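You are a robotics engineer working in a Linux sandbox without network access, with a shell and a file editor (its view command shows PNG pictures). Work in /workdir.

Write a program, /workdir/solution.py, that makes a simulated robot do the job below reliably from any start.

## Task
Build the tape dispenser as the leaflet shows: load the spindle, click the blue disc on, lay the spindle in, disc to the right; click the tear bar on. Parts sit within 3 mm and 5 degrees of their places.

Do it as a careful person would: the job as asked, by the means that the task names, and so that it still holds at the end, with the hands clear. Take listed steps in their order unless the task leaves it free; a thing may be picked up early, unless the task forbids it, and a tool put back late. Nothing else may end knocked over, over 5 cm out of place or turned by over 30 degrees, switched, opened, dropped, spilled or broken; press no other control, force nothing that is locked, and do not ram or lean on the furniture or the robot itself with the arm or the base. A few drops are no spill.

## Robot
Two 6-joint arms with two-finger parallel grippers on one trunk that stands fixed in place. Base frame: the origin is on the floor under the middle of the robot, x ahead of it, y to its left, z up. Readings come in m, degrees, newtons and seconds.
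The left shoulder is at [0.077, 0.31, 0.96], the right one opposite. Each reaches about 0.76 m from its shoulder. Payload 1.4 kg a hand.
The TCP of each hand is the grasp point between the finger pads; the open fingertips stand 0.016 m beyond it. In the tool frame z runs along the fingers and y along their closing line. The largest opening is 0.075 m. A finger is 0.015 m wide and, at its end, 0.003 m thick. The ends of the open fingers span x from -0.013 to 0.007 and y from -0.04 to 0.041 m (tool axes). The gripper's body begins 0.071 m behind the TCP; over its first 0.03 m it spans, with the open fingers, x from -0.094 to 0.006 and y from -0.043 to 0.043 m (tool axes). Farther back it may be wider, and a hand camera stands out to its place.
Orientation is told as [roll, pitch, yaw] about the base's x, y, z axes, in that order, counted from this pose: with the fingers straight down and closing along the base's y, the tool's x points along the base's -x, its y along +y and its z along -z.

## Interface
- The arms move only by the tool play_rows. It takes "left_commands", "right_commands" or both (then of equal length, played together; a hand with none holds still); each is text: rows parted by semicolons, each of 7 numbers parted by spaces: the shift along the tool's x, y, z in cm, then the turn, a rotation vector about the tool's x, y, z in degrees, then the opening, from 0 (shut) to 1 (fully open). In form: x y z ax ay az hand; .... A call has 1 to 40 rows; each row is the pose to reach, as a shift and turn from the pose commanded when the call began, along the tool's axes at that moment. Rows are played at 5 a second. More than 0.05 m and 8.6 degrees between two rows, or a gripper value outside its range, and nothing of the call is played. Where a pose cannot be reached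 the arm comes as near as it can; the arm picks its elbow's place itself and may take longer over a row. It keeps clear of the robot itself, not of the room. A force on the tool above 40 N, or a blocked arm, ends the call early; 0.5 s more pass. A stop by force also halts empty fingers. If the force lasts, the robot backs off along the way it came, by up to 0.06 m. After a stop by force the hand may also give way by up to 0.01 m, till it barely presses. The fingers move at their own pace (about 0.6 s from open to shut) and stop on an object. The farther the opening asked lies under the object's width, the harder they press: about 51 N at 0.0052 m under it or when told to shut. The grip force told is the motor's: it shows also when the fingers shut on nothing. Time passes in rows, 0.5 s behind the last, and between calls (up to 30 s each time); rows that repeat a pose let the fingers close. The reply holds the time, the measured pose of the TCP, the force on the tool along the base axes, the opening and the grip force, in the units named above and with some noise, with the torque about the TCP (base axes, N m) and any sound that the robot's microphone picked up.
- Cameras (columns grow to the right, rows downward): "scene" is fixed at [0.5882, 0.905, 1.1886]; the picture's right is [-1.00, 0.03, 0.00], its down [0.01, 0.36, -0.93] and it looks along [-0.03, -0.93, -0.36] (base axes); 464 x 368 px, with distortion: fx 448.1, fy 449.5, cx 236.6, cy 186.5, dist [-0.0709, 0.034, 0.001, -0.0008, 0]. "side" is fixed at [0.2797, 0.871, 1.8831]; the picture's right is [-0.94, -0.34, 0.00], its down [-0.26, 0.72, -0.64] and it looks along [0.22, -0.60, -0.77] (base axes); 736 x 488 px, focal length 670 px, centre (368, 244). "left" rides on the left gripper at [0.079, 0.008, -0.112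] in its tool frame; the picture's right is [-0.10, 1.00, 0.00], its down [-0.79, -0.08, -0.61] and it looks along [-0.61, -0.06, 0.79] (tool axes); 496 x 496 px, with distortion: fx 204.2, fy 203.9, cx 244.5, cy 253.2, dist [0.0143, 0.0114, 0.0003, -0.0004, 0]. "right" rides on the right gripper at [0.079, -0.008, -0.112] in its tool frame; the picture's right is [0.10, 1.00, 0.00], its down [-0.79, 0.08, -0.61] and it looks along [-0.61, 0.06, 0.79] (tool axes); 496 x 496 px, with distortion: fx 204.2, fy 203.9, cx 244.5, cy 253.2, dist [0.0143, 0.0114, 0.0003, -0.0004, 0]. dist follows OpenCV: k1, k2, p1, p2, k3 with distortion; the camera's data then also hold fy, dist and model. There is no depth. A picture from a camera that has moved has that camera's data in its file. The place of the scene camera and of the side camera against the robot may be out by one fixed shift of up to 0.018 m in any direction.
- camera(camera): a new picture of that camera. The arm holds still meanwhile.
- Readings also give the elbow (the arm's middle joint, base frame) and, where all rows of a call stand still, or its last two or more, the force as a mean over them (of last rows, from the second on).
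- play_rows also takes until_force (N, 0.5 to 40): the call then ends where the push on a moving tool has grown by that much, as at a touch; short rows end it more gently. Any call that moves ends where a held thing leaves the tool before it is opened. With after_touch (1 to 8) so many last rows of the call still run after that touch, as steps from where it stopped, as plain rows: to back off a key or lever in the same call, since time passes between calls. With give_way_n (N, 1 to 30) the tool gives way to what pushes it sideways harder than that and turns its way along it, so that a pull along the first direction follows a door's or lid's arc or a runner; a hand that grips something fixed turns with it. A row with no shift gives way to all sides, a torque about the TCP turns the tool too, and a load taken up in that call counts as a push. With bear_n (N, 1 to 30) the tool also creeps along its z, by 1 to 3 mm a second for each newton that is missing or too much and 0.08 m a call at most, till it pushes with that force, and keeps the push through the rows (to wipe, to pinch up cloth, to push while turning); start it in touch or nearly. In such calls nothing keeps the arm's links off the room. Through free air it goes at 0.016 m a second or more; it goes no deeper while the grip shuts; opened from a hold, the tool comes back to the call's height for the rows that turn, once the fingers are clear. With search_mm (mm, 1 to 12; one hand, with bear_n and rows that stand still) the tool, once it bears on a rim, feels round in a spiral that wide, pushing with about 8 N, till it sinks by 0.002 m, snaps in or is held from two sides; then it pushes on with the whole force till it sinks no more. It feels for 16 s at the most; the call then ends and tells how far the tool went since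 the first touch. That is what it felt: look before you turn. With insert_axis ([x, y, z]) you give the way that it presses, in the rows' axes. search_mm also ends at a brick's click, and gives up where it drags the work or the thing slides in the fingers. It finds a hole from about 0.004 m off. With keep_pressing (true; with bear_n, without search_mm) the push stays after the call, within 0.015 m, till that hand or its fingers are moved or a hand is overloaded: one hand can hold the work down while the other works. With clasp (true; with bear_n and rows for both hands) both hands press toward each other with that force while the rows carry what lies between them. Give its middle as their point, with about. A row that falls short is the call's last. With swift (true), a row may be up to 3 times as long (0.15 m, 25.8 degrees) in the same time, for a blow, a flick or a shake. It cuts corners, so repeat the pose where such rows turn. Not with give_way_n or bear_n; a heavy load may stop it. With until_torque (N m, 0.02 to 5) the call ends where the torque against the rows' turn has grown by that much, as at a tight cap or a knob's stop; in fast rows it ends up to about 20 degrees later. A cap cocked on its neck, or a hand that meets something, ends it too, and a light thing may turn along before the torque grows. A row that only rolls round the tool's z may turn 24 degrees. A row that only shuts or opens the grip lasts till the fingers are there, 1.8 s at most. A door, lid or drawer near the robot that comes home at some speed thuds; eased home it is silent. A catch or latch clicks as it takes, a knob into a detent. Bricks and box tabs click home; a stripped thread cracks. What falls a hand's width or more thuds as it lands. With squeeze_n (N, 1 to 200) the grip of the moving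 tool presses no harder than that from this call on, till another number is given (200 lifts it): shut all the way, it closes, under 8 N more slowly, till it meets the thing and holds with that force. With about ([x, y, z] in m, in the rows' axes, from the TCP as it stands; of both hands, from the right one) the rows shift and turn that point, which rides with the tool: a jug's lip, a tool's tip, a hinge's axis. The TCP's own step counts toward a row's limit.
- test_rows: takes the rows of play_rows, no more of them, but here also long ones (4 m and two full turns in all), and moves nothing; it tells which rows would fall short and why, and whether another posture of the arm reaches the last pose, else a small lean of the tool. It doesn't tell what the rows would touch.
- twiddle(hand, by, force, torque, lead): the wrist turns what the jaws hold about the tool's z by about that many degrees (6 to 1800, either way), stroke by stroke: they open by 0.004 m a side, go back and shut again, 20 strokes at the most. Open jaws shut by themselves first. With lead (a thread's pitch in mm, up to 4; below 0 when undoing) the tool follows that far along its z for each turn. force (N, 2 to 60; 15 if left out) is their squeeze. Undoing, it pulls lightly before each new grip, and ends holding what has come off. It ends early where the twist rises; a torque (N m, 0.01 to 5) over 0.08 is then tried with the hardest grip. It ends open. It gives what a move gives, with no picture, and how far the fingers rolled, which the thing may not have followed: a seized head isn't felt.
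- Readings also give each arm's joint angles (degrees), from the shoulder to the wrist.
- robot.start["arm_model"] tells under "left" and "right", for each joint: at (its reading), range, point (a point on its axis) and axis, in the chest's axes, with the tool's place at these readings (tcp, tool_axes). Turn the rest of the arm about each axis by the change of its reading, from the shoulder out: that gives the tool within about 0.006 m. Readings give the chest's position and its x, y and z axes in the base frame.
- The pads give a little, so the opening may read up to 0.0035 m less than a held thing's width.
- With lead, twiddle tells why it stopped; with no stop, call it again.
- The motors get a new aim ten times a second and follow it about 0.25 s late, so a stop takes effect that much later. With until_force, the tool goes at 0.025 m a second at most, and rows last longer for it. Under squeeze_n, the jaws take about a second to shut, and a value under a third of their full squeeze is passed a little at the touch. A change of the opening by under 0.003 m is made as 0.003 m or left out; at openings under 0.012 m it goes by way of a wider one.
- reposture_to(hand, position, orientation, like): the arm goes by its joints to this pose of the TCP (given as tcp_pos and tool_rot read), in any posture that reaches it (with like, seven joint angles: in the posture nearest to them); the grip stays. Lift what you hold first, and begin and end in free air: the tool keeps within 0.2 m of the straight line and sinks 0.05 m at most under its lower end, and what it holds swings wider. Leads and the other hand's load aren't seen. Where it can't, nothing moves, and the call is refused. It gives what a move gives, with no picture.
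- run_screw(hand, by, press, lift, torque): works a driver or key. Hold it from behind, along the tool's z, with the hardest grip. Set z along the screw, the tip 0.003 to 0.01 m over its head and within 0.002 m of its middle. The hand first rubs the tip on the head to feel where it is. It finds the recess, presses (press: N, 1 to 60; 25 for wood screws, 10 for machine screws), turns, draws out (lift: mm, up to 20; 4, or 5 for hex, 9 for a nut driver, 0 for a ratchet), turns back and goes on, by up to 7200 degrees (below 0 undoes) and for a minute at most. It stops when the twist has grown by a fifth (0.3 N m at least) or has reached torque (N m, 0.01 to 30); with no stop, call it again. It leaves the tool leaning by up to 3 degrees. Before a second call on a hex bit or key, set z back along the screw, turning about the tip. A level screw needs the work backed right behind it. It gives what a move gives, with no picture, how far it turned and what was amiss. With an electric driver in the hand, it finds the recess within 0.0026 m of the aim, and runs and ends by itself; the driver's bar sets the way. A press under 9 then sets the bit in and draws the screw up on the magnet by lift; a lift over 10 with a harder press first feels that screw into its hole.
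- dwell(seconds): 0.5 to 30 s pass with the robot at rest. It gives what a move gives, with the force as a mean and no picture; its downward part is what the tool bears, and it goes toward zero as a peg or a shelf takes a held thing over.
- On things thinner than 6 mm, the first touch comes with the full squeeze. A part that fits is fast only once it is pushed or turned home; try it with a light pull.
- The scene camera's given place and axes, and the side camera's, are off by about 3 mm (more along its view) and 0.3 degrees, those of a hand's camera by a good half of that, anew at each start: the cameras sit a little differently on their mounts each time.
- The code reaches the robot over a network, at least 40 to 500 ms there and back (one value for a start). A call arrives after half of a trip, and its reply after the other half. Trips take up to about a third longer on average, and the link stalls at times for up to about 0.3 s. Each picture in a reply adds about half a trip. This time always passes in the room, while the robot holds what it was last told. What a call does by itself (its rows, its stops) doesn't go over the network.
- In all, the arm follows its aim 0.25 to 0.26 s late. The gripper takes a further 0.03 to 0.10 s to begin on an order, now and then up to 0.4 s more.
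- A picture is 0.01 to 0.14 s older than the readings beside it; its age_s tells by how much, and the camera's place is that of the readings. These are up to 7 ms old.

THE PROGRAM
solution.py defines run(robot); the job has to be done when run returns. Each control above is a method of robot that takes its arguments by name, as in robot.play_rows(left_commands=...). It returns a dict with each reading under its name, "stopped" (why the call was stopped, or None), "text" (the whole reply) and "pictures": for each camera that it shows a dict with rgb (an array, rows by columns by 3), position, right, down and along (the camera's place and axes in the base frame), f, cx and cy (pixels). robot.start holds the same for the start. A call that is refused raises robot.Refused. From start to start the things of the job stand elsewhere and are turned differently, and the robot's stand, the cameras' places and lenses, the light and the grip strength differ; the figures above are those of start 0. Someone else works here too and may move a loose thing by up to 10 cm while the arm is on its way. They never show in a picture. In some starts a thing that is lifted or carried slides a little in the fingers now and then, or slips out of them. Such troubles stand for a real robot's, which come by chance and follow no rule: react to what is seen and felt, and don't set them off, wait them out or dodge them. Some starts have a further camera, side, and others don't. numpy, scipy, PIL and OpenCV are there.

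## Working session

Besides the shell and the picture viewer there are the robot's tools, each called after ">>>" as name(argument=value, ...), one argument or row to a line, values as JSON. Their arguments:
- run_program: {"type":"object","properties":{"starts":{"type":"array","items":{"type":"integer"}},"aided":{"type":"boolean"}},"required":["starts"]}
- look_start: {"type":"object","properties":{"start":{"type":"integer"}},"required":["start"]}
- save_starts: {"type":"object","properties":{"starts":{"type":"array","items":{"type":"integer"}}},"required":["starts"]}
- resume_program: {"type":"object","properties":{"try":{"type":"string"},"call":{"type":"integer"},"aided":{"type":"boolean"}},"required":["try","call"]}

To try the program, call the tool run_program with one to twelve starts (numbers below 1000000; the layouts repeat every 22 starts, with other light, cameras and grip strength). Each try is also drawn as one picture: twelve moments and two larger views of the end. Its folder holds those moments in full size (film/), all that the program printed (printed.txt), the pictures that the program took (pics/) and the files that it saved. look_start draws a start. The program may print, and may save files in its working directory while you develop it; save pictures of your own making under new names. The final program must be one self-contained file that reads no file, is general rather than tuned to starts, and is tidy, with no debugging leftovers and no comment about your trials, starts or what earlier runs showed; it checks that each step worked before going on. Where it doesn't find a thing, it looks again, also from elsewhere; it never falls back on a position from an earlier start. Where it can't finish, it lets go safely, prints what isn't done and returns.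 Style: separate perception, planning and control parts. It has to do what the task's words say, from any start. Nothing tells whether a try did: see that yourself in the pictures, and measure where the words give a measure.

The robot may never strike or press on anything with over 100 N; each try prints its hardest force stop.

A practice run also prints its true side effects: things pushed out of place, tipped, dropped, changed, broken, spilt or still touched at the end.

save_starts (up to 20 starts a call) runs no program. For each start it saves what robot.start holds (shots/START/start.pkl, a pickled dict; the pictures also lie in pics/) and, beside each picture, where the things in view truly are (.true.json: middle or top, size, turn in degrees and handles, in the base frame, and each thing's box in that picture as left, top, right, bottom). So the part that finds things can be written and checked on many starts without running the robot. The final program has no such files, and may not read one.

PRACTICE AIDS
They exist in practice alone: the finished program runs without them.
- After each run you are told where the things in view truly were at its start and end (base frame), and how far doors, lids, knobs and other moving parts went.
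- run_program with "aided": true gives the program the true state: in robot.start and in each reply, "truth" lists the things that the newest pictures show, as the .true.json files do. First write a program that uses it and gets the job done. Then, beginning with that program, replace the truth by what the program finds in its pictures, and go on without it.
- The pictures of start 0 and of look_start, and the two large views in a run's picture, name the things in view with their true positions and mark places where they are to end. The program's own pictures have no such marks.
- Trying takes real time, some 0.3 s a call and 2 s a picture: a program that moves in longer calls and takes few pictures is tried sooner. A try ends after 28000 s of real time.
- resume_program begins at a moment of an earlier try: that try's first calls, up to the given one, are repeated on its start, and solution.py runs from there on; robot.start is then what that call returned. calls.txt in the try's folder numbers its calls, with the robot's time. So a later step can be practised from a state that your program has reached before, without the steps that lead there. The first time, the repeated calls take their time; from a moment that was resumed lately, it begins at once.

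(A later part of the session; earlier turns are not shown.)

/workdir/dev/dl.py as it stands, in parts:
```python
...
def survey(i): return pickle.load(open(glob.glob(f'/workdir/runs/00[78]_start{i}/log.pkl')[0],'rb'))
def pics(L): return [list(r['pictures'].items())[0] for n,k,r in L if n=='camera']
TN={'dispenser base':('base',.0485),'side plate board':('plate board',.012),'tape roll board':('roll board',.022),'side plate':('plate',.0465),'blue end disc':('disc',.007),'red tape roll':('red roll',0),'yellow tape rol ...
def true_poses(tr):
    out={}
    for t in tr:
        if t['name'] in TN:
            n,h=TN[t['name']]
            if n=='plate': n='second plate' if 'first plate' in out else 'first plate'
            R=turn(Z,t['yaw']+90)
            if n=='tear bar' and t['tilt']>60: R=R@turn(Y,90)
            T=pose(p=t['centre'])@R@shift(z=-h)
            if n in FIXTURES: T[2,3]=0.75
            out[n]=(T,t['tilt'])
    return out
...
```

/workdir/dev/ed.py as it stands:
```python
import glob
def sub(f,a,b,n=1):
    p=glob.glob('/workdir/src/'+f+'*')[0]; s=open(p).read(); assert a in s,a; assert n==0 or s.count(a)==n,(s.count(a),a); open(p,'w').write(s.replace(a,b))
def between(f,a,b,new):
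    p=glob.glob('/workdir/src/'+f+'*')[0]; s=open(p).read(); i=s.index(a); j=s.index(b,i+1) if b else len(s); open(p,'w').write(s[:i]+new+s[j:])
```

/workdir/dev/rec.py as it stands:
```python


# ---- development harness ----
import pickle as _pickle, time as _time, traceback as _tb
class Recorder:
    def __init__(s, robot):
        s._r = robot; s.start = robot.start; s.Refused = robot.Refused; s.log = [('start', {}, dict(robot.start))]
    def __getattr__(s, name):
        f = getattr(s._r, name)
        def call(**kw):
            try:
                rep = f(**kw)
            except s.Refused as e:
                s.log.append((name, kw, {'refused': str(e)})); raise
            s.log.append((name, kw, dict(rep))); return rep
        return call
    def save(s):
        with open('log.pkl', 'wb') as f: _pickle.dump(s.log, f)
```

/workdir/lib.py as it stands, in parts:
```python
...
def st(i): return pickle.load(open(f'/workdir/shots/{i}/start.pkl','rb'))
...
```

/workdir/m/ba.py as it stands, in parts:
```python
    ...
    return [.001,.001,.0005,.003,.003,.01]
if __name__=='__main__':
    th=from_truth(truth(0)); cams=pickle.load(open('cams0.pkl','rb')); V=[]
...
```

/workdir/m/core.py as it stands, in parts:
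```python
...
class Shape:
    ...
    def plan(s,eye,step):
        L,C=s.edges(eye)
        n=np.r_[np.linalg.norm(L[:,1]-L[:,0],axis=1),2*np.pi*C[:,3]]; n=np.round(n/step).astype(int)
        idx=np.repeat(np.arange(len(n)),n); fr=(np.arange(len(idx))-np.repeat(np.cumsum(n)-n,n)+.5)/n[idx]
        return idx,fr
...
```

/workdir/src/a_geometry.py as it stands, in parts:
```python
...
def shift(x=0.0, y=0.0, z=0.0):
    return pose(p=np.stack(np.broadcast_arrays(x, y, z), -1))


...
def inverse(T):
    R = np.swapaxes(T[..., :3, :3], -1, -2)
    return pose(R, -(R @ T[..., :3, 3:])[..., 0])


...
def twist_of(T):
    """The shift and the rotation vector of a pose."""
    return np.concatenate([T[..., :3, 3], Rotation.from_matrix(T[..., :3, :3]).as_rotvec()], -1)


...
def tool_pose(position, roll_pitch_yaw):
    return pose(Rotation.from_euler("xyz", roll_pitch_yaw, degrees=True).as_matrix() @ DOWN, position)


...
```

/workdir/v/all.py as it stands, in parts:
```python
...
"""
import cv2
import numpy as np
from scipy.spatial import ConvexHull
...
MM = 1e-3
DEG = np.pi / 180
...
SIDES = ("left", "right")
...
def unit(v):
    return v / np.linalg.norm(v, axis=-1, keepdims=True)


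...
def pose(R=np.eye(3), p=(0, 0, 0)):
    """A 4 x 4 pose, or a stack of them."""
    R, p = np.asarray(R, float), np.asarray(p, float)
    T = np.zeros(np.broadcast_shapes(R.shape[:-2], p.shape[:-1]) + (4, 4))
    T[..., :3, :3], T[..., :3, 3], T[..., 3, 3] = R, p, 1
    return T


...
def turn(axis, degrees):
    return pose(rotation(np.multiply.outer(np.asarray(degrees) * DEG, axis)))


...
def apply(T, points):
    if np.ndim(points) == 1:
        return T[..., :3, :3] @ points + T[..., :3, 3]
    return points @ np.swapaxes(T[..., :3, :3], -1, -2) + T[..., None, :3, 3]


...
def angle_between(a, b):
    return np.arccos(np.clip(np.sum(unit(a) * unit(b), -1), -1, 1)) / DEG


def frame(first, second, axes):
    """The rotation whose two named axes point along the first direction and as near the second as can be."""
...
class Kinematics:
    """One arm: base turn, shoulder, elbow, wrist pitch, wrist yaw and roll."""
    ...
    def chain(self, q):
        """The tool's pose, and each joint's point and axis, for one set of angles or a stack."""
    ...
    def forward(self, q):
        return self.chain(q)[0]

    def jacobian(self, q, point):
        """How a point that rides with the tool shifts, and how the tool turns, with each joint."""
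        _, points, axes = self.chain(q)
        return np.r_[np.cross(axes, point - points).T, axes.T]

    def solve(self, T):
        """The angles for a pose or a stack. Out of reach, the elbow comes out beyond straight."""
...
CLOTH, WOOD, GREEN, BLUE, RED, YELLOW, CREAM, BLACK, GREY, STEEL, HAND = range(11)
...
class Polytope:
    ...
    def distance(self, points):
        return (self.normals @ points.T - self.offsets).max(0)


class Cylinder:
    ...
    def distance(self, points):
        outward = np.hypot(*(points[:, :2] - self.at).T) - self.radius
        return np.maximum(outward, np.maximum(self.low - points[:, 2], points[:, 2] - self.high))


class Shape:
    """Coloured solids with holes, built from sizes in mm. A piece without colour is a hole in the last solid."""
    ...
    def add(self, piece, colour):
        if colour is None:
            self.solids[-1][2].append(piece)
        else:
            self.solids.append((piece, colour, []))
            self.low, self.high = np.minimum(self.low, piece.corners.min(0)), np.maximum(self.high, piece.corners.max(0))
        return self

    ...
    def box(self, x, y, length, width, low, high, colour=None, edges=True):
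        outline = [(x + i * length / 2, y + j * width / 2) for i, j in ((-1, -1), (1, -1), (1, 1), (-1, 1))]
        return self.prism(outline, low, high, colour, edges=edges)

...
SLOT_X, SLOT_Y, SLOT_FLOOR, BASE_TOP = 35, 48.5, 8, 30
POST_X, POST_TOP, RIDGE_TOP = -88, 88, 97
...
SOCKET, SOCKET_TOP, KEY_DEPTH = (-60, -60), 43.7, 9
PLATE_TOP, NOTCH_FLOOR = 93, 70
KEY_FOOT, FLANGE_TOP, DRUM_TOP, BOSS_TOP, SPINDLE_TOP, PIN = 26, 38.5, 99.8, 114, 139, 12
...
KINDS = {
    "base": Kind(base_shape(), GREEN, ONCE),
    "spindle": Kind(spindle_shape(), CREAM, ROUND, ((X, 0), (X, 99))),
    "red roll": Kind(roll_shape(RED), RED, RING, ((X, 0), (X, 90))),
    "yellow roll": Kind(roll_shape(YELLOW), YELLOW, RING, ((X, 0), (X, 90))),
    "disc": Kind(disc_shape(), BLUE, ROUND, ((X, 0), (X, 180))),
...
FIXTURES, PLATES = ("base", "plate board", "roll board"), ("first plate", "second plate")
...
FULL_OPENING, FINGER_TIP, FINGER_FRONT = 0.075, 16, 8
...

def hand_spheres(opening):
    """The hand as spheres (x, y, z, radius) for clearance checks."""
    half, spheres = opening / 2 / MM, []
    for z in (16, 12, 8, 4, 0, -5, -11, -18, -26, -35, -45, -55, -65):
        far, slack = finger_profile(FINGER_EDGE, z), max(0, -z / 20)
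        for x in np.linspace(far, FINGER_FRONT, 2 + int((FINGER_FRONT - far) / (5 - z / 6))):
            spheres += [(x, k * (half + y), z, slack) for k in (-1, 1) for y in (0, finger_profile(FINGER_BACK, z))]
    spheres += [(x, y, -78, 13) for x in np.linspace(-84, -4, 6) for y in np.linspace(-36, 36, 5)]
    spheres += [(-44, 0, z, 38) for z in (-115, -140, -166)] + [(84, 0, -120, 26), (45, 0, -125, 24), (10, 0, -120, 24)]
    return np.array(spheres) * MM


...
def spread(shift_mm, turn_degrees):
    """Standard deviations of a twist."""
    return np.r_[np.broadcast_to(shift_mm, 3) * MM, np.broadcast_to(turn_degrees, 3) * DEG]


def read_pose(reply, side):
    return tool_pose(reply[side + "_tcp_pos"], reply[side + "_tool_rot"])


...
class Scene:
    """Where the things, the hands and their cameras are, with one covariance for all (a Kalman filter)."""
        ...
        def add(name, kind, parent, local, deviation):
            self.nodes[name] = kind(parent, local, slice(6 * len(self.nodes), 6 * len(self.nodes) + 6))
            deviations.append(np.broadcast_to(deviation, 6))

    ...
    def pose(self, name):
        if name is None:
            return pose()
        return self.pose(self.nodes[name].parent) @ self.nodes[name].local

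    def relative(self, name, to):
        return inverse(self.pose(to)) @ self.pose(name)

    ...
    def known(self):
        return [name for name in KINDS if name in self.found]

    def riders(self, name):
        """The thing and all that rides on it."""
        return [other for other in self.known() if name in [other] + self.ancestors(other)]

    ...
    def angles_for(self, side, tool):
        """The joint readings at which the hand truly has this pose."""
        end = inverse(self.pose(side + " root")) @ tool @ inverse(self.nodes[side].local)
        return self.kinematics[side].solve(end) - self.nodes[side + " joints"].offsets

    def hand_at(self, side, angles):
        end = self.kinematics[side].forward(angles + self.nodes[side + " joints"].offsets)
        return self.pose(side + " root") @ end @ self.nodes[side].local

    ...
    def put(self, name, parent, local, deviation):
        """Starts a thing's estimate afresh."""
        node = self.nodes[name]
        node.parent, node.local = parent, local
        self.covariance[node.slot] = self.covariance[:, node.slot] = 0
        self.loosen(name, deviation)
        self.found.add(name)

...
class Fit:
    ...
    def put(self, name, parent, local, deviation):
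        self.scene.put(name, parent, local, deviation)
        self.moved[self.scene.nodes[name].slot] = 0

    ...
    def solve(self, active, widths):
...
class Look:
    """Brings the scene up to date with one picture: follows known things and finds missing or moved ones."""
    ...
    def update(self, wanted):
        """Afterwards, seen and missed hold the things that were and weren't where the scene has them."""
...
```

```bash
cd /workdir/dev; export OMP_NUM_THREADS=1 OPENBLAS_NUM_THREADS=1; cat > k1.py <<'EOF'
from dl import *
for run in ('006_start3','006_start5'):
    L=pickle.load(open(f'/workdir/runs/{run}/log.pkl','rb')); st=lib.st(int(run[-1]))
    for side in SIDES:
        K=Kinematics(st,side); E=[];TAU=[]
        for s,q,r,n in L:
            if s!=side: continue
            T=read_pose(r,s); m=K.solve(T); J=K.jacobian(m,T[:3,3])
            E.append(q-m); TAU.append(J.T@np.r_[r[s+'_mean force'],r[s+'_torque']])
        E,TAU=np.array(E),np.array(TAU); n=91
        out=[]
        for j in range(6):
            A=np.c_[E[:n,j],np.ones(n)]; c=np.linalg.lstsq(A,TAU[:n,j],rcond=None)[0]; out.append('k%.1f b%.2f r%.2f'%(-c[0],c[1],(TAU[:n,j]-A@c).std()))
        print(run,side,' | '.join(out))
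        if side=='right' and run[-1]=='3':
            for j in range(6): print(j,(E[1+15*j:16+15*j,j]/DEG).round(2))
            print((E[n:]/DEG).round(2)); print(TAU[n:].round(2))
EOF
python k1.py
```

```text
Traceback (most recent call last):
  File "/workdir/dev/k1.py", line 9, in <module>
    E.append(q-m); TAU.append(J.T@np.r_[r[s+'_mean force'],r[s+'_torque']])
                                        ~^^^^^^^^^^^^^^^^^
KeyError: 'left_mean force'
```

```bash
cd /workdir/dev; export OMP_NUM_THREADS=1 OPENBLAS_NUM_THREADS=1; sed -i "s/r\[s+'_mean force'\]/r.get(s+'_mean force',r[s+'_contact_force'])/" k1.py; python k1.py
```

```text
006_start3 left k-10.1 b-0.03 r0.10 | k5.7 b0.15 r0.35 | k-35.3 b0.24 r0.88 | k33.7 b0.13 r0.64 | k4.2 b-0.02 r0.05 | k2.2 b0.00 r0.03
006_start3 right k-14.3 b0.01 r0.10 | k27.3 b0.00 r0.36 | k-53.9 b-0.12 r0.86 | k3.4 b0.04 r0.65 | k4.0 b0.01 r0.04 | k4.1 b0.01 r0.04
0 [ 0.11 -0.07 -0.04 -0.08 -0.04 -0.05  0.07  0.03 -0.05 -0.01 -0.02 -0.06 -0.18 -0.11 -0.14]
1 [-0.   -0.33 -0.34 -0.01  0.08  0.24 -0.16 -0.24 -0.41 -0.31 -0.32 -0.71 -0.53 -0.6  -0.34]
2 [ 0.01  0.17  0.19  0.64  0.67  0.48  0.22  0.65  0.34  0.71  0.44  0.31  0.44 -0.05  0.31]
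3 [ 0.64 -0.5  -0.29  0.48  0.51  0.64  0.19  0.01 -0.29 -0.48 -0.72 -0.3  -0.59 -0.47 -0.55]
4 [ 0.46 -0.22 -0.63  0.58  0.68  0.77  0.26  0.05 -0.12 -0.23 -0.54 -0.34 -0.14 -0.63 -0.55]
5 [ 0.81 -0.58 -0.4   0.7   0.72  0.73  0.93  0.73  0.53  0.23  0.01 -0.36 -0.47 -0.56 -0.61]
[[ 0.01 -0.38  0.44  0.7  -0.57  0.94]
 [ 0.22 -0.3   0.39 -0.3   0.28 -0.31]
 [ 0.13 -0.05  0.48  0.04  0.55  0.84]
 [ 0.08 -0.67  0.84 -1.29  0.18 -0.46]
 [ 0.09 -0.   -0.08  0.77 -0.6   1.02]
 [-0.06  0.18 -0.17  0.52  0.51 -0.78]
 [ 0.08 -0.15  0.42 -1.04  0.28  0.76]
 [ 0.08  0.08 -0.12  0.58 -0.61  0.93]
 [-0.12  0.15  0.41  0.14  0.45 -0.53]
 [ 0.04  0.06  0.12  0.59 -0.44  0.69]
 [ 0.17 -0.41  0.47  0.48 -0.58  0.98]
 [ 0.19  0.02  0.93 -1.38  0.26 -0.55]
 [-0.04  0.15  0.43  0.    0.49  0.34]
 [ 0.03 -0.23  0.84 -0.81 -0.45  0.64]]
[[ 0.5  -0.17 -1.16 -0.88  0.19  0.13]
 [ 0.24 -0.46 -0.57 -0.15  0.09  0.09]
 [ 0.28  0.43  1.13  0.85 -0.09 -0.26]
 [ 0.   -0.45 -1.81 -1.27  0.07  0.04]
 [ 0.29 -0.23 -1.08 -0.79  0.06  0.07]
 [-0.26  0.61  1.57  1.   -0.02  0.03]
 [-0.14  0.61  1.68  1.15 -0.1  -0.13]
 [ 0.07  0.55  1.4   1.01  0.05 -0.16]
 [ 0.22  0.27  1.17  0.93  0.03  0.1 ]
 [ 0.17  0.84  1.64  1.43  0.   -0.04]
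 [ 0.37 -0.25 -1.42 -1.32  0.11  0.12]
 [-0.31 -0.44 -0.04  0.18 -0.2  -0.04]
 [ 0.4   0.22  0.81  0.62 -0.03 -0.18]
 [-0.29  0.69  1.65  1.28 -0.01 -0.21]]
006_start5 left k-13.0 b0.00 r0.09 | k17.0 b0.09 r0.39 | k-20.5 b0.11 r0.85 | k15.2 b0.05 r0.61 | k6.2 b-0.00 r0.05 | k3.7 b0.01 r0.03
006_start5 right k-7.1 b-0.02 r0.11 | k18.8 b0.04 r0.39 | k-20.4 b-0.02 r0.91 | k36.5 b-0.10 r0.64 | k5.8 b-0.01 r0.05 | k3.1 b-0.01 r0.03
```

```bash
cd /workdir/dev; cat > e1.py <<'EOF'
def run(robot):
    robot = Recorder(robot); s='right'; K = Kinematics(robot.start, s); OUT=[]
    st={'cmd':None}
    def rep_to(p,r):
        robot.reposture_to(hand=s,position=list(p),orientation=list(r)); st['cmd']=tool_pose(p,r)
    def go(G,tag,hold=3,grip=0,**kw):
        d=twist_of(inverse(st['cmd'])@G); n=max(1,int(np.linalg.norm(d[:3])/0.01)+1,int(np.linalg.norm(d[3:])/DEG/4)+1)
        rows=[d*k/n for k in range(1,n+1)]+[d]*hold
        r=robot.play_rows(right_commands=';'.join(' '.join('%.4f'%x for x in np.r_[v[:3]*100,v[3:]/DEG,grip]) for v in rows),**kw)
        st['cmd']=G; OUT.append((tag,G,{k:v for k,v in r.items() if k not in('truth',)})); return r
    for name,p,r in (('A',(0.30,-0.40,0.80),(0,0,0)),('B',(0.47,-0.42,0.80),(0,-40,-10))):
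        rep_to(np.add(p,(0,0,0.06)),r); G=tool_pose(p,r); go(G,name+'free')
        for dz in np.arange(0.02,0.081,0.005):
            rr=go(shift(z=-dz)@G,name+'down')
            if rr['stopped'] or np.linalg.norm(rr[s+'_contact_force'])>26: break
        H=st['cmd']
        for v in ((0.01,0),(-0.01,0),(0,0),(0,0.01),(0,-0.01),(0,0)): go(shift(*v)@H,name+'side')
        go(shift(z=-0.02)@G,name+'up')
        for N in (5,15):
            ax=st['cmd'][:3,:3].T@-Z
            try: go(st['cmd'],name+'bear%d'%N,hold=25,bear_n=N)
            except robot.Refused as e: print(e)
        go(st['cmd'],name+'after')
        go(shift(z=0.08)@st['cmd'],name+'lift')
    rep_to((0.3,-0.4,0.95),(0,0,0))
    _pickle.dump(OUT,open('out.pkl','wb')); robot.save()
EOF
cat ../src/a_geometry.py rec.py e1.py > ../solution.py
```

```text
(no output)
```

>>> run_program(
  starts=[2],
  aided=true,
)

```text
start 2: the program ran to its end; ended at 87 s after 41 calls; force stops 0; side effects: none; picture: runs/009_start2/film.png
truly, at the start (base frame, m): dispenser base middle [0.413, 0.04, 0.798], turned -84.0 degrees; side plate middle [0.45, -0.137, 0.804], turned -93.0 degrees; side plate middle [0.448, -0.193, 0.804], turned -93.0 degrees; tape spindle middle [0.297, 0.199, 0.827], turned -82.0 degrees; red tape roll middle [0.333, 0.387, 0.772], turned -149.0 degrees; yellow tape roll middle [0.464, 0.326, 0.778], turned -89.0 degrees; spacer ring middle [0.466, 0.206, 0.771], turned -89.0 degrees; blue end disc middle [0.359, -0.161, 0.773], turned -93.0 degrees; tear bar middle [0.241, -0.186, 0.759], turned -93.0 degrees; tape roll board middle [0.4, 0.265, 0.772], turned -89.0 degrees; side plate board middle [0.379, -0.162, 0.762], turned -93.0 degrees; tape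 dispenser leaflet middle [0.711, 0.219, 0.883], turned -87.0 degrees; bagged beige trousers middle [0.652, -0.423, 0.779], turned -103.0 degrees; folded sarong middle [0.653, -0.424, 0.759], turned -103.0 degrees; open laundry bag middle [0.665, -0.427, 0.771]
truly, at the end (base frame, m): dispenser base middle [0.413, 0.04, 0.798], turned -84.0 degrees; side plate middle [0.45, -0.137, 0.804], turned -93.0 degrees; side plate middle [0.448, -0.193, 0.804], turned -93.0 degrees; tape spindle middle [0.297, 0.199, 0.827], turned -82.0 degrees; red tape roll middle [0.333, 0.387, 0.772], turned -149.0 degrees; yellow tape roll middle [0.464, 0.326, 0.778], turned -89.0 degrees; spacer ring middle [0.466, 0.206, 0.771], turned -89.0 degrees; blue end disc middle [0.359, -0.161, 0.773], turned -93.0 degrees; tear bar middle [0.241, -0.186, 0.759], turned -93.0 degrees; tape roll board middle [0.4, 0.265, 0.772], turned -89.0 degrees; side plate board middle [0.379, -0.162, 0.762], turned -93.0 degrees; tape dispenser leaflet middle [0.711, 0.219, 0.883], turned -87.0 degrees; open laundry bag middle [0.676, -0.43, 0.77]; bagged beige trousers middle [0.682, -0.425, 0.779], turned -101.0 degrees; folded sarong middle [0.682, -0.425, 0.759], turned -101.0 degrees
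```

```bash
cd /workdir/dev; export OMP_NUM_THREADS=1 OPENBLAS_NUM_THREADS=1; cat > k2.py <<'EOF'
from dl import *
O=pickle.load(open(sys.argv[1]+'/out.pkl','rb')); K=Kinematics(lib.st(2),'right'); s='right'
for tag,G,r in O:
    T=read_pose(r,s); m=K.solve(T); q=K.solve(G); J=K.jacobian(m,T[:3,3]); F=np.array(r.get(s+'_mean force',r[s+'_contact_force']))
    print('%-8s'%tag,(G[:3,3]*1000).round(0),(T[:3,3]*1000).round(1),'e',((q-m)/DEG).round(1),'F',F.round(1),'tau',(J.T@np.r_[F,r[s+'_torque']]).round(1),r['stopped'] or '')
    if 'bear' in tag: print('    ',r['text'][:300].split('time_s')[0])
EOF
python k2.py ../runs/009_start2
```

```text
Afree    [ 300. -400.  800.] [ 299.8 -401.1  801.7] e [-0.   0.1  0.3 -0.5  0.3  0.5] F [-0.2 -0.2  1.7] tau [-0.  -0.4 -0.2  0.1 -0.1 -0.1] 
Adown    [ 300. -400.  780.] [ 300.1 -402.5  782. ] e [ 0.2  0.2  0.3 -0.5  0.3  0.4] F [-0.2  0.5  2. ] tau [ 0.1 -0.4 -0.1  0.2 -0.  -0. ] 
Adown    [ 300. -400.  775.] [ 298.8 -401.8  775.9] e [ 0.2  0.1  0.  -0.3  0.3  0.5] F [-0.2 -0.2  2.1] tau [-0.1 -0.4 -0.2  0.2 -0.1 -0. ] 
Adown    [ 300. -400.  770.] [ 299.7 -401.3  771.1] e [ 0.1  0.1  0.2 -0.4  0.3  0.5] F [-0.7  0.1  1.8] tau [ 0.  -0.2  0.1  0.3 -0.1 -0.1] 
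Adown    [ 300. -400.  765.] [ 299.4 -401.1  766.3] e [ 0.   0.2  0.1 -0.4  0.3  0.4] F [-0.5 -0.3  1.9] tau [-0.1 -0.3  0.   0.3 -0.1 -0.1] 
Adown    [ 300. -400.  760.] [ 298.8 -400.9  764.4] e [ 0.   0.8  0.1 -1.1  0.3  0.5] F [-0.4 -0.6 15.3] tau [-0.2 -3.7 -1.9  0.6 -0.3 -0. ] 
Adown    [ 300. -400.  755.] [ 296.8 -400.3  763.4] e [ 0.   1.3  0.5 -2.7  0.3  0.4] F [ 0.9 -0.3 26.6] tau [ 0.1 -6.7 -3.8  0.8 -0.3 -0.1] 
Aside    [ 310. -400.  755.] [ 299.8 -400.6  764.1] e [ 0.2  1.   0.5 -4.1  0.9  0.7] F [-0.7 -1.3 24.1] tau [-0.4 -5.9 -2.8  1.2 -0.5 -0.1] 
Aside    [ 290. -400.  755.] [ 294.  -401.5  762.6] e [-0.   1.3  0.7 -1.3  0.2 -0.4] F [ 6.2  1.2 29. ] tau [ 0.9 -7.7 -5.7 -0.   0.1  0.1] 
Aside    [ 300. -400.  755.] [ 295.6 -400.   762.4] e [ 0.2  1.2  0.3 -2.5  0.1  0.1] F [ 0.8 -0.4 29.4] tau [-0.  -7.3 -4.   0.9 -0.3 -0. ] 
Aside    [ 300. -390.  755.] [ 296.3 -398.4  763.6] e [ 0.5  1.3  0.5 -2.2  2.2  1. ] F [ 2.6 -3.2 27.8] tau [-0.5 -7.4 -5.   0.2 -0.8 -0.2] 
Aside    [ 300. -410.  755.] [ 295.5 -403.   763.2] e [-0.2  1.3  0.3 -3.2 -1.1 -1.3] F [ 1.8  2.5 28.4] tau [ 0.8 -7.1 -3.9  0.9  0.3  0.2] 
Aside    [ 300. -400.  755.] [ 296.2 -400.3  763.2] e [ 0.4  1.1  0.7 -3.  -0.1  0.3] F [ 2.9 -1.4 27.1] tau [-0.  -7.1 -4.7  0.4 -0.2 -0.1] 
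Aup      [ 300. -400.  780.] [ 299.1 -401.7  778.9] e [ 0.4 -0.1 -0.2  0.3 -0.1  0.3] F [ 0.8 -0.9 -2.4] tau [-0.1  0.4 -0.1 -0.4 -0.  -0. ] 
Abear5   [ 300. -400.  780.] [ 297.5 -400.5  765.4] e [ 0.3 -2.5 -0.9  3.  -0.1  0.3] F [-1.2 -0.   4.9] tau [-0.1 -1.  -0.2  0.4 -0.1  0. ] 
     
Abear15  [ 300. -400.  780.] [ 297.3 -400.4  764.6] e [ 0.3 -2.7 -0.8  3.  -0.   0.3] F [ 0.5 -0.7 16.3] tau [-0.2 -4.1 -2.4  0.4 -0.2  0. ] 
     
Aafter   [ 300. -400.  780.] [ 297.3 -400.5  764.6] e [ 0.3 -2.7 -0.8  3.  -0.   0.3] F [ 0.2 -0.6 17.2] tau [-0.2 -4.3 -2.4  0.5 -0.2  0. ] 
Alift    [ 300. -400.  860.] [ 297.9 -401.   837.8] e [ 0.3 -2.1 -3.1  5.3 -0.   0.2] F [ 0.3  0.  -2.4] tau [ 0.   0.5  0.3 -0.2  0.   0. ] 
Bfree    [ 470. -420.  800.] [ 469.7 -421.5  800.4] e [-0.  -0.   0.5 -0.9  0.5  0.6] F [-0.4 -0.6  2. ] tau [-0.3 -0.7 -0.5 -0.1 -0.2 -0.1] 
Bdown    [ 470. -420.  780.] [ 469.1 -421.5  780.9] e [ 0.   0.2  0.5 -1.2  0.4  0.6] F [0.  0.1 2. ] tau [ 0.  -0.7 -0.5 -0.2 -0.  -0. ] 
Bdown    [ 470. -420.  775.] [ 468.9 -421.3  775.9] e [-0.   0.2  0.3 -1.   0.4  0.6] F [-0.1 -0.2  2.2] tau [-0.1 -0.8 -0.6 -0.2 -0.1 -0. ] 
Bdown    [ 470. -420.  770.] [ 470.2 -421.8  772.4] e [ 0.   0.3  0.4 -0.9  0.4  0.6] F [-0.1  0.2  3.5] tau [ 0.1 -1.4 -0.9 -0.3  0.  -0. ] 
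Bdown    [ 470. -420.  765.] [ 473.3 -423.2  770. ] e [ 0.1  0.5  0.4 -0.1  0.3  0.5] F [-4.6  1.3 10.5] tau [-0.1 -3.3 -0.8 -0.2  0.   0.1] 
Bdown    [ 470. -420.  760.] [ 476.7 -423.9  769.2] e [0.1 0.9 0.5 0.3 0.1 0.5] F [-6.2  1.5 15.6] tau [-0.2 -5.2 -1.6 -0.6  0.  -0. ] 
Bdown    [ 470. -420.  755.] [ 482.6 -425.1  768.5] e [ 0.1  1.   0.5  1.7 -0.   0.6] F [-7.6  1.7 19.5] tau [-0.2 -6.6 -2.1 -0.9  0.1 -0. ] 
Bdown    [ 470. -420.  750.] [ 488.  -425.5  767.8] e [-0.   1.2  0.4  3.3 -0.2  0.5] F [-9.1  2.2 22.5] tau [-0.2 -7.7 -2.3 -1.1  0.1  0. ] 
Bdown    [ 470. -420.  745.] [ 492.7 -426.6  767.2] e [ 0.   1.4  0.4  4.5 -0.4  0.5] F [-11.6   2.8  25.8] tau [-0.3 -8.7 -2.3 -1.2  0.1 -0. ] 
Bside    [ 480. -420.  745.] [ 503.1 -427.3  767.5] e [ 0.2  1.3  0.4  4.6 -0.5  0.7] F [-9.9  0.4 20.3] tau [-1.  -7.1 -1.9 -1.  -0.2 -0.1] 
Bside    [ 460. -420.  745.] [ 488.8 -427.6  768.5] e [-0.1  0.8  0.5  6.6 -0.3  0. ] F [ 4.8 -0.4  5.8] tau [ 0.4 -3.4 -3.6 -1.8  0.2  0. ] 
Bside    [ 470. -420.  745.] [ 493.6 -425.9  767.9] e [-0.1  1.4 -0.   5.4 -0.4  0.3] F [-7.1  1.  17.2] tau [-0.4 -6.1 -2.  -1.1  0.  -0. ] 
Bside    [ 470. -410.  745.] [ 493.9 -423.3  768.2] e [0.3 1.2 0.2 5.7 0.8 1.3] F [-3.6 -2.3 15.1] tau [-1.4 -5.9 -3.1 -1.6 -0.4 -0.2] 
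Bside    [ 470. -430.  745.] [ 496.9 -432.2  767.7] e [-0.   1.   0.5  5.5 -2.1 -0.8] F [-5.8  4.  16.8] tau [ 0.9 -6.  -2.  -1.1  0.6  0.2] 
Bside    [ 470. -420.  745.] [ 497.2 -427.6  767.8] e [ 0.3  0.8  0.3  6.5 -1.3  0.3] F [-0.9 -0.9 12.7] tau [-0.5 -5.4 -3.3 -1.7  0.  -0. ] 
Bup      [ 470. -420.  780.] [ 470.8 -418.9  779.2] e [ 0.  -0.2 -0.1  0.4 -0.5  0.2] F [-0.1 -0.6 -3. ] tau [-0.2  1.1  0.7  0.3 -0.1 -0. ] 
Bbear5   [ 470. -420.  780.] [ 477.7 -420.1  769.5] e [-0.2 -3.1  2.4  0.  -0.4  0.2] F [-4.8  0.7  4.2] tau [-0.2 -0.9  0.8  0.5  0.  -0. ] 
     
Bbear15  [ 470. -420.  780.] [ 477.7 -420.   768.6] e [-0.2 -3.3  2.9 -0.7 -0.4  0.2] F [-9.4  1.8 15.9] tau [-0.4 -4.6 -0.2  0.4 -0.  -0. ] 
     
Bafter   [ 470. -420.  780.] [ 477.7 -420.   768.6] e [-0.2 -3.3  2.9 -0.7 -0.4  0.2] F [-9.2  1.7 16.8] tau [-0.3 -5.  -0.5  0.2  0.  -0. ] 
Blift    [ 470. -420.  860.] [ 482.6 -421.9  845.2] e [-0.2 -4.2  1.7  2.6 -0.3  0.1] F [ 0.3 -0.2 -2.9] tau [-0.   1.1  0.8  0.2 -0.  -0. ] 
```

```bash
cd /workdir/dev; export OMP_NUM_THREADS=1 OPENBLAS_NUM_THREADS=1; cat > /workdir/src/f_planning.py <<'EOF'


# ======================================================================================
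# Planning
# ======================================================================================

Grip = namedtuple("Grip", "tool width opening cost")
Seat = namedtuple("Seat", "parent local depth")
Transfer = namedtuple("Transfer", "cost side grip pick place")

STAND_OFF, LIFT, HOVER = 0.055, 0.05, 0.025


def grips(anchor, closing, approach, reach, width, gap, pitches=range(-60, 61, 10), cost=0.0):
    """Grips on a point of a thing (mm), pitched about the closing line. The fingers end that far beyond the point."""
    family = []
    for way, pitch in product((1, -1), pitches):
        along = FINGER_TIP - (reach - 7 * abs(np.sin(pitch * DEG))) / np.cos(pitch * DEG)
        tool = pose(frame(approach, way * closing, (2, 1)), np.array(anchor) * MM) @ turn(Y, pitch) @ shift(-MM, 0, -along * MM)
        family.append(Grip(tool, width * MM, min((width + 2 * gap) * MM, FULL_OPENING), cost + (pitch / 45) ** 2))
    return family


ROLL_GRIPS = grips((43.2, 0, 6), X, -Z, 6, 10.5, 9)
PLATE_GRIPS = grips((0, 0, 56), Y, -Z, 14, 8, 9)
GRIPS = {
    "first plate": PLATE_GRIPS,
    "second plate": PLATE_GRIPS,
    "spindle": grips((0, 0, 127), Y, -Z, 10, PIN, 16),
    "red roll": ROLL_GRIPS,
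    "yellow roll": ROLL_GRIPS,
    "spacer": grips((42, 0, 3), X, -Z, 4.5, 8, 9),
    "disc": grips((0, 0, 10), Y, -Z, 5, 42, 9),
    "tear bar": grips((0, 0, 9), X, -Z, 6.5, 18, 10) + grips((0, 0, 7.5), Y, -Z, 6, 70, 3, cost=2),
    "reel": grips((0, 0, 133), Y, -Z, 8, PIN, 16, (-60, -50, -40, -30, 30, 40, 50, 60)),
}

ON_SPINDLE = {"red roll": (FLANGE_TOP + 12, 13), "spacer": (FLANGE_TOP + 29, 4), "yellow roll": (FLANGE_TOP + 46, 13)}
SEATS = {name: Seat("spindle", shift(z=z * MM), depth * MM) for name, (z, depth) in ON_SPINDLE.items()} | {
    "left slot": Seat("base", shift(SLOT_X * MM, SLOT_Y * MM, SLOT_FLOOR * MM), (BASE_TOP - SLOT_FLOOR) * MM),
    "right slot": Seat("base", shift(SLOT_X * MM, -SLOT_Y * MM, SLOT_FLOOR * MM), (BASE_TOP - SLOT_FLOOR) * MM),
    "socket": Seat("roll board", shift(*np.multiply(SOCKET, MM), (SOCKET_TOP - KEY_DEPTH - KEY_FOOT) * MM), 35 * MM),
    "boss": Seat("spindle", shift(z=DRUM_TOP * MM), (SPINDLE_TOP - DRUM_TOP) * MM),
    "notches": Seat("base", shift(SLOT_X * MM, 0, (SLOT_FLOOR + NOTCH_FLOOR + PIN / 2) * MM) @ turn(X, 90)
                    @ shift(z=-(KEY_FOOT + BOSS_TOP) / 2 * MM), (PLATE_TOP - NOTCH_FLOOR + 15) * MM),
    "ridge": Seat("base", shift(POST_X * MM, 0, POST_TOP * MM), (RIDGE_TOP - POST_TOP) * MM),
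}


class Planner:
    """Chooses grips and paths that the arms can reach and that keep clear of the things and the room."""

    PLATFORM = Shape().box(-70, 0, 420, 1000, 0, 925, GREY)

    def __init__(self, scene):
        self.scene = scene

    def gaps(self, side, angles, opening, load=(), ignore=()):
        """For each obstacle and each set of joint angles, the room left to the arm and to the things it carries."""
        scene = self.scene
        spheres = [hand_spheres(opening)]
        spheres += [np.insert(apply(scene.relative(name, side), KINDS[name].outline[::2]), 3, MM, 1) for name in load]
        spheres = np.concatenate(spheres)
        joints = scene.kinematics[side].chain(angles)[1]
        forearm = joints[:, 3:4] + np.linspace(0, 0.6, 4)[:, None] * (joints[:, 2:3] - joints[:, 3:4])
        points = np.concatenate([apply(scene.hand_at(side, angles), spheres[:, :3]), forearm], 1)
        radii = np.broadcast_to(np.r_[spheres[:, 3], [0.045] * 4], points.shape[:2])
        height = points[..., 2] - scene.pose("table")[2, 3]
        back = max(apply(scene.pose(name), KINDS[name].outline)[:, 0].max() for name in scene.known()) if scene.found else 0.55
        gaps = [height - radii, back + 0.025 + 0.27 * height - points[..., 0] - radii]
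        bodies = [(KINDS[name].shape, scene.pose(name)) for name in scene.known() if name not in (*load, *ignore)]
        for shape, T in bodies + [(self.PLATFORM, pose())]:
            local = apply(inverse(T), points)
            gap = np.maximum(shape.low - local, local - shape.high).max(-1) - radii
            near = gap < 0.03
            gap[near] = shape.distance(local[near]) - radii[near]
            gaps.append(gap)
        return np.min(gaps, -1)

    def strain(self, side, angles):
        """How awkward a series of postures is; infinite out of reach."""
        margin = self.scene.kinematics[side].margin(angles).min(-1)
        wrist = np.mean((angles[..., 4] / DEG / 50) ** 2 + (angles[..., 5] / DEG / 110) ** 2, -1)
        return np.where(margin > 3, (np.maximum(22 - margin, 0) / 10) ** 2 + wrist, np.inf)

    def stance(self, side, tools, opening, rise, ignore=()):
        """The cost and the number of the best of these tool poses, each with its way in and its way up."""
        ways = np.stack([tools @ shift(z=-back) for back in (0, 0.01, 0.025, STAND_OFF)] + [shift(z=rise) @ tools], 1)
        angles = self.scene.angles_for(side, ways)
        strains, best = self.strain(side, angles), (np.inf, 0)
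        for k in np.argsort(strains):
            if strains[k] >= best[0]:
                break
            gaps = self.gaps(side, angles[k], opening, ignore=ignore).min(1)
            if gaps.min() > 0.3 * MM:
                best = min(best, (strains[k] + 3 * np.sum(np.maximum(1 - gaps / 0.015, 0) ** 2), k))
        return best

    def transfers(self, name, family, source, target, rise):
        """For each arm and grip, the best way to take the thing at one pose and to let go of it at another."""
        scene, copies, plans = self.scene, KINDS[name].symmetry, []
        moved = scene.riders(name)
        for side, grip in product(SIDES, family):
            cost, place = self.stance(side, target @ copies @ grip.tool, grip.width + 0.008, rise, moved)
            if cost < np.inf:
                more, pick = self.stance(side, source @ copies @ grip.tool, grip.opening, LIFT)
                if more < np.inf:
                    plans.append(Transfer(grip.cost + cost + more, side, grip, copies[pick], copies[place]))
        return sorted(plans, key=lambda plan: plan.cost)

    def raised(self, side, angles, level):
        """The posture with the tool at that height or above, drawn in toward the shoulder where reach demands."""
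        kinematics = self.scene.kinematics[side]
        T = kinematics.forward(angles)
        if T[2, 3] >= level:
            return angles
        inward = unit((kinematics.root - T[:3, 3]) * (1, 1, 0))
        options = kinematics.solve(pose(p=(level - T[2, 3]) * Z + np.outer(np.arange(0, 0.15, 0.01), inward)) @ T)
        return options[np.minimum(kinematics.margin(options), 3).argmax()]

    def route(self, side, start, goal, opening, load=()):
        """Joint angles to pass through: up as far as needed, across, and down."""
        kinematics, best = self.scene.kinematics[side], (-np.inf, None)
        wanted = np.minimum(self.gaps(side, np.array([start, goal]), opening, load).min(1) - 2 * MM, 0.02)
        for level in np.arange(0.78, 1.12, 0.03):
            corners = np.array([start, self.raised(side, start, level), self.raised(side, goal, level), goal])
            path = np.concatenate([np.linspace(a, b, 2 + int(np.abs(b - a).max() / DEG / 3)) for a, b in zip(corners, corners[1:])])
            if kinematics.margin(corners[1:3]).min() >= min(0, kinematics.margin(corners[::3]).min()):
                shortfall = (self.gaps(side, path, opening, load).min(1) - wanted).min()
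                if shortfall > best[0]:
                    best = shortfall, corners
                if shortfall >= 0:
                    break
        return best[1]
EOF
python - <<'EOF'
from ed import *
sub('a','import cv2\n','from collections import namedtuple\nfrom functools import lru_cache\nfrom itertools import product\n\nimport cv2\n')
sub('b','def hand_spheres(','@lru_cache\ndef hand_spheres(')
EOF
cat > mk.py <<'EOF'
from dl import *
for i in map(int,sys.argv[1:]):
    L=survey(i); sc=Scene(L[0][2])
    for j,(side,p) in enumerate(pics(L)): Look(sc,p,side).update([n for n in KINDS if n not in PLATES and (j or n not in('plate board','tear bar'))])
    pickle.dump(sc,open(f'/workdir/v/scene{i}.pkl','wb'))
EOF
python mk.py 0 1 2 3 4 5 6 7 8 9 10 & python mk.py 11 12 13 14 15 16 17 18 19 20 21; wait
cat > p1.py <<'EOF'
from dl import *
import dl, __main__
def load(i):
    class Un(pickle.Unpickler):
        def find_class(s,m,n): return getattr(dl,n) if m in('dl','__main__') else super().find_class(m,n)
    return Un(open(f'/workdir/v/scene{i}.pkl','rb')).load()
def pitch(g): return angle_between(g.tool[:3,2],-Z)
if __name__=='__main__':
  for i in map(int,sys.argv[1:]):
    sc=load(i); P=Planner(sc); out='%2d'%i; t=time.time()
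    for name,fam,seat in (('first plate',0,'left slot'),('second plate',0,'right slot'),('spindle',0,'socket'),('red roll',0,'red roll'),('spacer',0,'spacer'),('yellow roll',0,'yellow roll'),('disc',0,'boss'),('spindle','reel','notches'),('tear bar',0,'ridge')):
        S=SEATS[seat]; G=sc.pose(S.parent)@S.local; rise=S.depth+HOVER
        if name in ON_SPINDLE: G=sc.pose('spindle')@shift(z=DRUM_TOP*MM+KINDS[name].shape.high[2]-S.depth+0.002)
        pl=P.transfers(name,GRIPS[fam or name],sc.pose(name),G,rise)
        out+=' | %s '%seat[:3]+(' '.join('%s%.0f:%.1f'%(p.side[0],pitch(p.grip),p.cost) for p in [next((p for p in pl if p.side==s),None) for s in SIDES] if p) or 'NONE')
        sc.put(name,S.parent,S.local,spread(1,1))
    print(out,'%.0fs'%(time.time()-t))
EOF
python p1.py 0 1 2 3 4 5 6 7 8 9 10 > /tmp/a.txt & python p1.py 11 12 13 14 15 16 17 18 19 20 21 > /tmp/b.txt; wait; cat /tmp/a.txt /tmp/b.txt
```

```text
Traceback (most recent call last):
  File "/workdir/dev/p1.py", line 14, in <module>
    pl=P.transfers(name,GRIPS[fam or name],sc.pose(name),G,rise)
  File "/workdir/v/all.py", line 1157, in transfers
    cost, place = self.stance(side, target @ copies @ grip.tool, grip.width + 0.008, rise, moved)
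                  ~~~~~~~~~~~^^^^^^^^^^^^^^^^^^^^^^^^^^^^^^^^^^^^^^^^^^^^^^^^^^^^^^^^^^^^^^^^^^^^
  File "/workdir/v/all.py", line 1142, in stance
    angles = self.scene.angles_for(side, ways)
  File "/workdir/v/all.py", line 557, in angles_for
    return self.kinematics[side].solve(end) - self.nodes[side + " joints"].offsets
           ~~~~~~~~~~~~~~~~~~~~~~~~~~~^^^^^
  File "/workdir/v/all.py", line 134, in solve
    R = rotation(np.multiply.outer(-base, Z)) @ T[..., :3, :3]
        ~~~~~~~~^^^^^^^^^^^^^^^^^^^^^^^^^^^^^
  File "/workdir/v/all.py", line 34, in rotation
    return Rotation.from_rotvec(vector).as_matrix()
           ~~~~~~~~~~~~~~~~~~~~^^^^^^^^
  File "scipy/spatial/transform/_rotation.pyx", line 1280, in scipy.spatial.transform._rotation.Rotation.from_rotvec
ValueError: Expected `rot_vec` to have shape (3,) or (N, 3), got (2, 5, 3)
Traceback (most recent call last):
  File "/workdir/dev/p1.py", line 14, in <module>
    pl=P.transfers(name,GRIPS[fam or name],sc.pose(name),G,rise)
  File "/workdir/v/all.py", line 1157, in transfers
    cost, place = self.stance(side, target @ copies @ grip.tool, grip.width + 0.008, rise, moved)
                  ~~~~~~~~~~~^^^^^^^^^^^^^^^^^^^^^^^^^^^^^^^^^^^^^^^^^^^^^^^^^^^^^^^^^^^^^^^^^^^^
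  File "/workdir/v/all.py", line 1142, in stance
    angles = self.scene.angles_for(side, ways)
  File "/workdir/v/all.py", line 557, in angles_for
    return self.kinematics[side].solve(end) - self.nodes[side + " joints"].offsets
           ~~~~~~~~~~~~~~~~~~~~~~~~~~~^^^^^
  File "/workdir/v/all.py", line 134, in solve
    R = rotation(np.multiply.outer(-base, Z)) @ T[..., :3, :3]
        ~~~~~~~~^^^^^^^^^^^^^^^^^^^^^^^^^^^^^
  File "/workdir/v/all.py", line 34, in rotation
    return Rotation.from_rotvec(vector).as_matrix()
           ~~~~~~~~~~~~~~~~~~~~^^^^^^^^
  File "scipy/spatial/transform/_rotation.pyx", line 1280, in scipy.spatial.transform._rotation.Rotation.from_rotvec
ValueError: Expected `rot_vec` to have shape (3,) or (N, 3), got (2, 5, 3)
```

```bash
cd /workdir/dev; export OMP_NUM_THREADS=1 OPENBLAS_NUM_THREADS=1; python - <<'EOF'
from ed import *
sub('a','    return Rotation.from_rotvec(vector).as_matrix()','    return Rotation.from_rotvec(np.reshape(vector, (-1, 3))).as_matrix().reshape(np.shape(vector) + (3,))')
EOF
python p1.py 0 1 2 3 4 5 6 7 8 9 10 > /tmp/a.txt & python p1.py 11 12 13 14 15 16 17 18 19 20 21 > /tmp/b.txt; wait; cat /tmp/a.txt /tmp/b.txt
```

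```text
 0 | lef r30:2.6 | rig r20:1.2 | soc l10:0.1 r40:0.9 | red l50:6.8 | spa l0:7.3 | yel l50:6.7 | bos l50:7.3 r40:5.6 | not r40:4.7 | rid l40:6.8 r10:5.8 5s
 1 | lef l50:4.2 r30:1.7 | rig NONE | soc l10:0.1 r50:1.3 | red l50:10.0 r50:6.9 | spa l0:5.1 | yel l50:6.9 | bos l30:6.4 r40:6.1 | not l40:4.7 | rid NONE 6s
 2 | lef r30:2.8 | rig r10:1.2 | soc l10:0.1 r40:0.8 | red l50:8.5 | spa l0:5.1 | yel l50:7.1 | bos l30:5.8 r40:6.7 | not r40:4.8 | rid NONE 7s
 3 | lef r20:1.7 | rig r20:1.2 | soc l10:0.1 r40:0.8 | red l50:8.4 | spa l0:5.3 | yel l50:7.1 | bos l30:6.0 r40:7.2 | not r40:4.7 | rid l30:5.3 r10:4.5 8s
 4 | lef NONE | rig r30:6.0 | soc l10:0.1 r40:1.1 | red l50:9.1 r50:7.5 | spa l0:7.2 | yel l50:6.8 | bos l30:6.5 r40:5.9 | not r40:4.9 | rid NONE 6s
 5 | lef r10:1.0 | rig r10:1.0 | soc l10:0.1 r40:0.8 | red l50:7.3 | spa l0:7.1 | yel l50:6.7 | bos l40:6.9 r30:5.5 | not l40:4.4 r60:5.0 | rid l40:6.8 7s
 6 | lef NONE | rig r30:2.4 | soc l10:0.2 r40:0.9 | red l50:8.4 r50:7.1 | spa l30:7.4 | yel l50:6.7 | bos l50:7.4 r40:5.6 | not r40:4.6 | rid NONE 5s
 7 | lef r30:2.5 | rig r20:1.2 | soc l10:0.1 r30:0.5 | red l50:8.1 r50:6.9 | spa l0:7.2 r30:12.4 | yel l50:6.7 | bos l40:6.8 r30:5.2 | not r50:4.8 | rid l30:10.3 r0:9.1 8s
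 8 | lef r10:1.0 | rig r20:1.2 | soc l20:0.2 r30:0.5 | red l50:7.4 r50:6.7 | spa l30:7.4 r30:11.0 | yel l50:6.7 | bos r30:5.1 | not l30:5.1 r60:5.3 | rid NONE 7s
 9 | lef NONE | rig r20:1.7 | soc l10:0.1 r40:0.9 | red l50:6.9 | spa l0:6.0 | yel l50:6.7 | bos l30:6.4 r40:5.7 | not r50:4.9 | rid r50:10.9 7s
10 | lef r30:2.6 | rig r10:1.0 | soc l10:0.1 r30:0.5 | red l50:8.8 r50:7.4 | spa l0:5.1 | yel l50:7.4 | bos l40:6.7 r30:5.2 | not r40:4.7 | rid l20:11.1 r10:5.3 8s
11 | lef r20:1.3 | rig r10:1.0 | soc l10:0.1 r30:0.5 | red l50:8.0 r50:7.0 | spa l0:7.1 r30:9.0 | yel l50:6.7 | bos l50:7.2 r30:5.1 | not r40:4.6 | rid r10:5.8 7s
12 | lef l60:6.1 r20:1.8 | rig r40:2.6 | soc l10:0.1 r50:1.3 | red l50:8.3 r50:7.5 | spa l0:7.4 | yel l50:6.8 | bos l40:7.0 r50:6.2 | not l40:4.6 | rid NONE 5s
13 | lef NONE | rig r30:2.8 | soc l20:0.2 r50:1.3 | red l50:8.5 r50:7.4 | spa l30:7.5 | yel l50:6.7 | bos l40:6.7 r50:7.0 | not l60:5.7 r50:6.1 | rid l40:9.8 r20:5.0 5s
14 | lef r30:2.5 | rig r20:1.2 | soc l10:0.1 r40:0.8 | red l50:7.6 | spa l0:7.2 | yel l50:6.7 | bos l60:9.5 r40:6.6 | not r40:4.7 | rid r10:5.8 7s
15 | lef r10:1.0 | rig r10:1.0 | soc l10:0.1 r30:0.5 | red l50:8.9 r50:7.0 | spa l0:7.0 r30:8.1 | yel l50:6.7 | bos l50:7.1 r30:5.1 | not l40:4.5 r60:5.7 | rid r40:8.3 8s
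16 | lef NONE | rig NONE | soc l10:0.1 r60:1.9 | red l50:7.1 | spa l30:7.7 | yel l50:6.8 | bos l30:6.1 | not l60:5.7 r60:7.4 | rid l20:7.3 5s
17 | lef NONE | rig r30:2.3 | soc l10:0.1 r40:0.8 | red l50:7.4 | spa l0:7.0 | yel l50:6.7 | bos l40:6.8 r40:5.7 | not r40:4.8 | rid l50:7.8 r10:6.6 7s
18 | lef NONE | rig NONE | soc l10:0.1 r50:1.3 | red l50:8.2 r50:7.2 | spa l30:7.5 | yel l50:6.8 | bos l40:6.4 r50:6.3 | not r50:5.2 | rid l40:6.7 r20:7.4 5s
19 | lef r20:1.2 | rig r10:1.0 | soc l10:0.1 r20:0.3 | red l50:8.7 r50:6.8 | spa l0:5.6 r30:7.6 | yel l50:6.8 r50:7.0 | bos l50:8.2 r10:4.8 | not r40:4.7 | rid r20:5.9 10s
20 | lef r20:1.2 | rig r20:1.1 | soc l20:0.2 r30:0.5 | red l50:8.2 r50:7.0 | spa l30:7.8 | yel l50:6.8 | bos r30:5.1 | not r40:4.6 | rid NONE 6s
21 | lef r30:5.8 | rig r20:1.5 | soc l10:0.1 r40:0.8 | red r50:10.0 | spa l0:5.0 | yel l50:7.4 | bos l30:6.5 r40:9.0 | not r40:4.6 | rid NONE 8s
```

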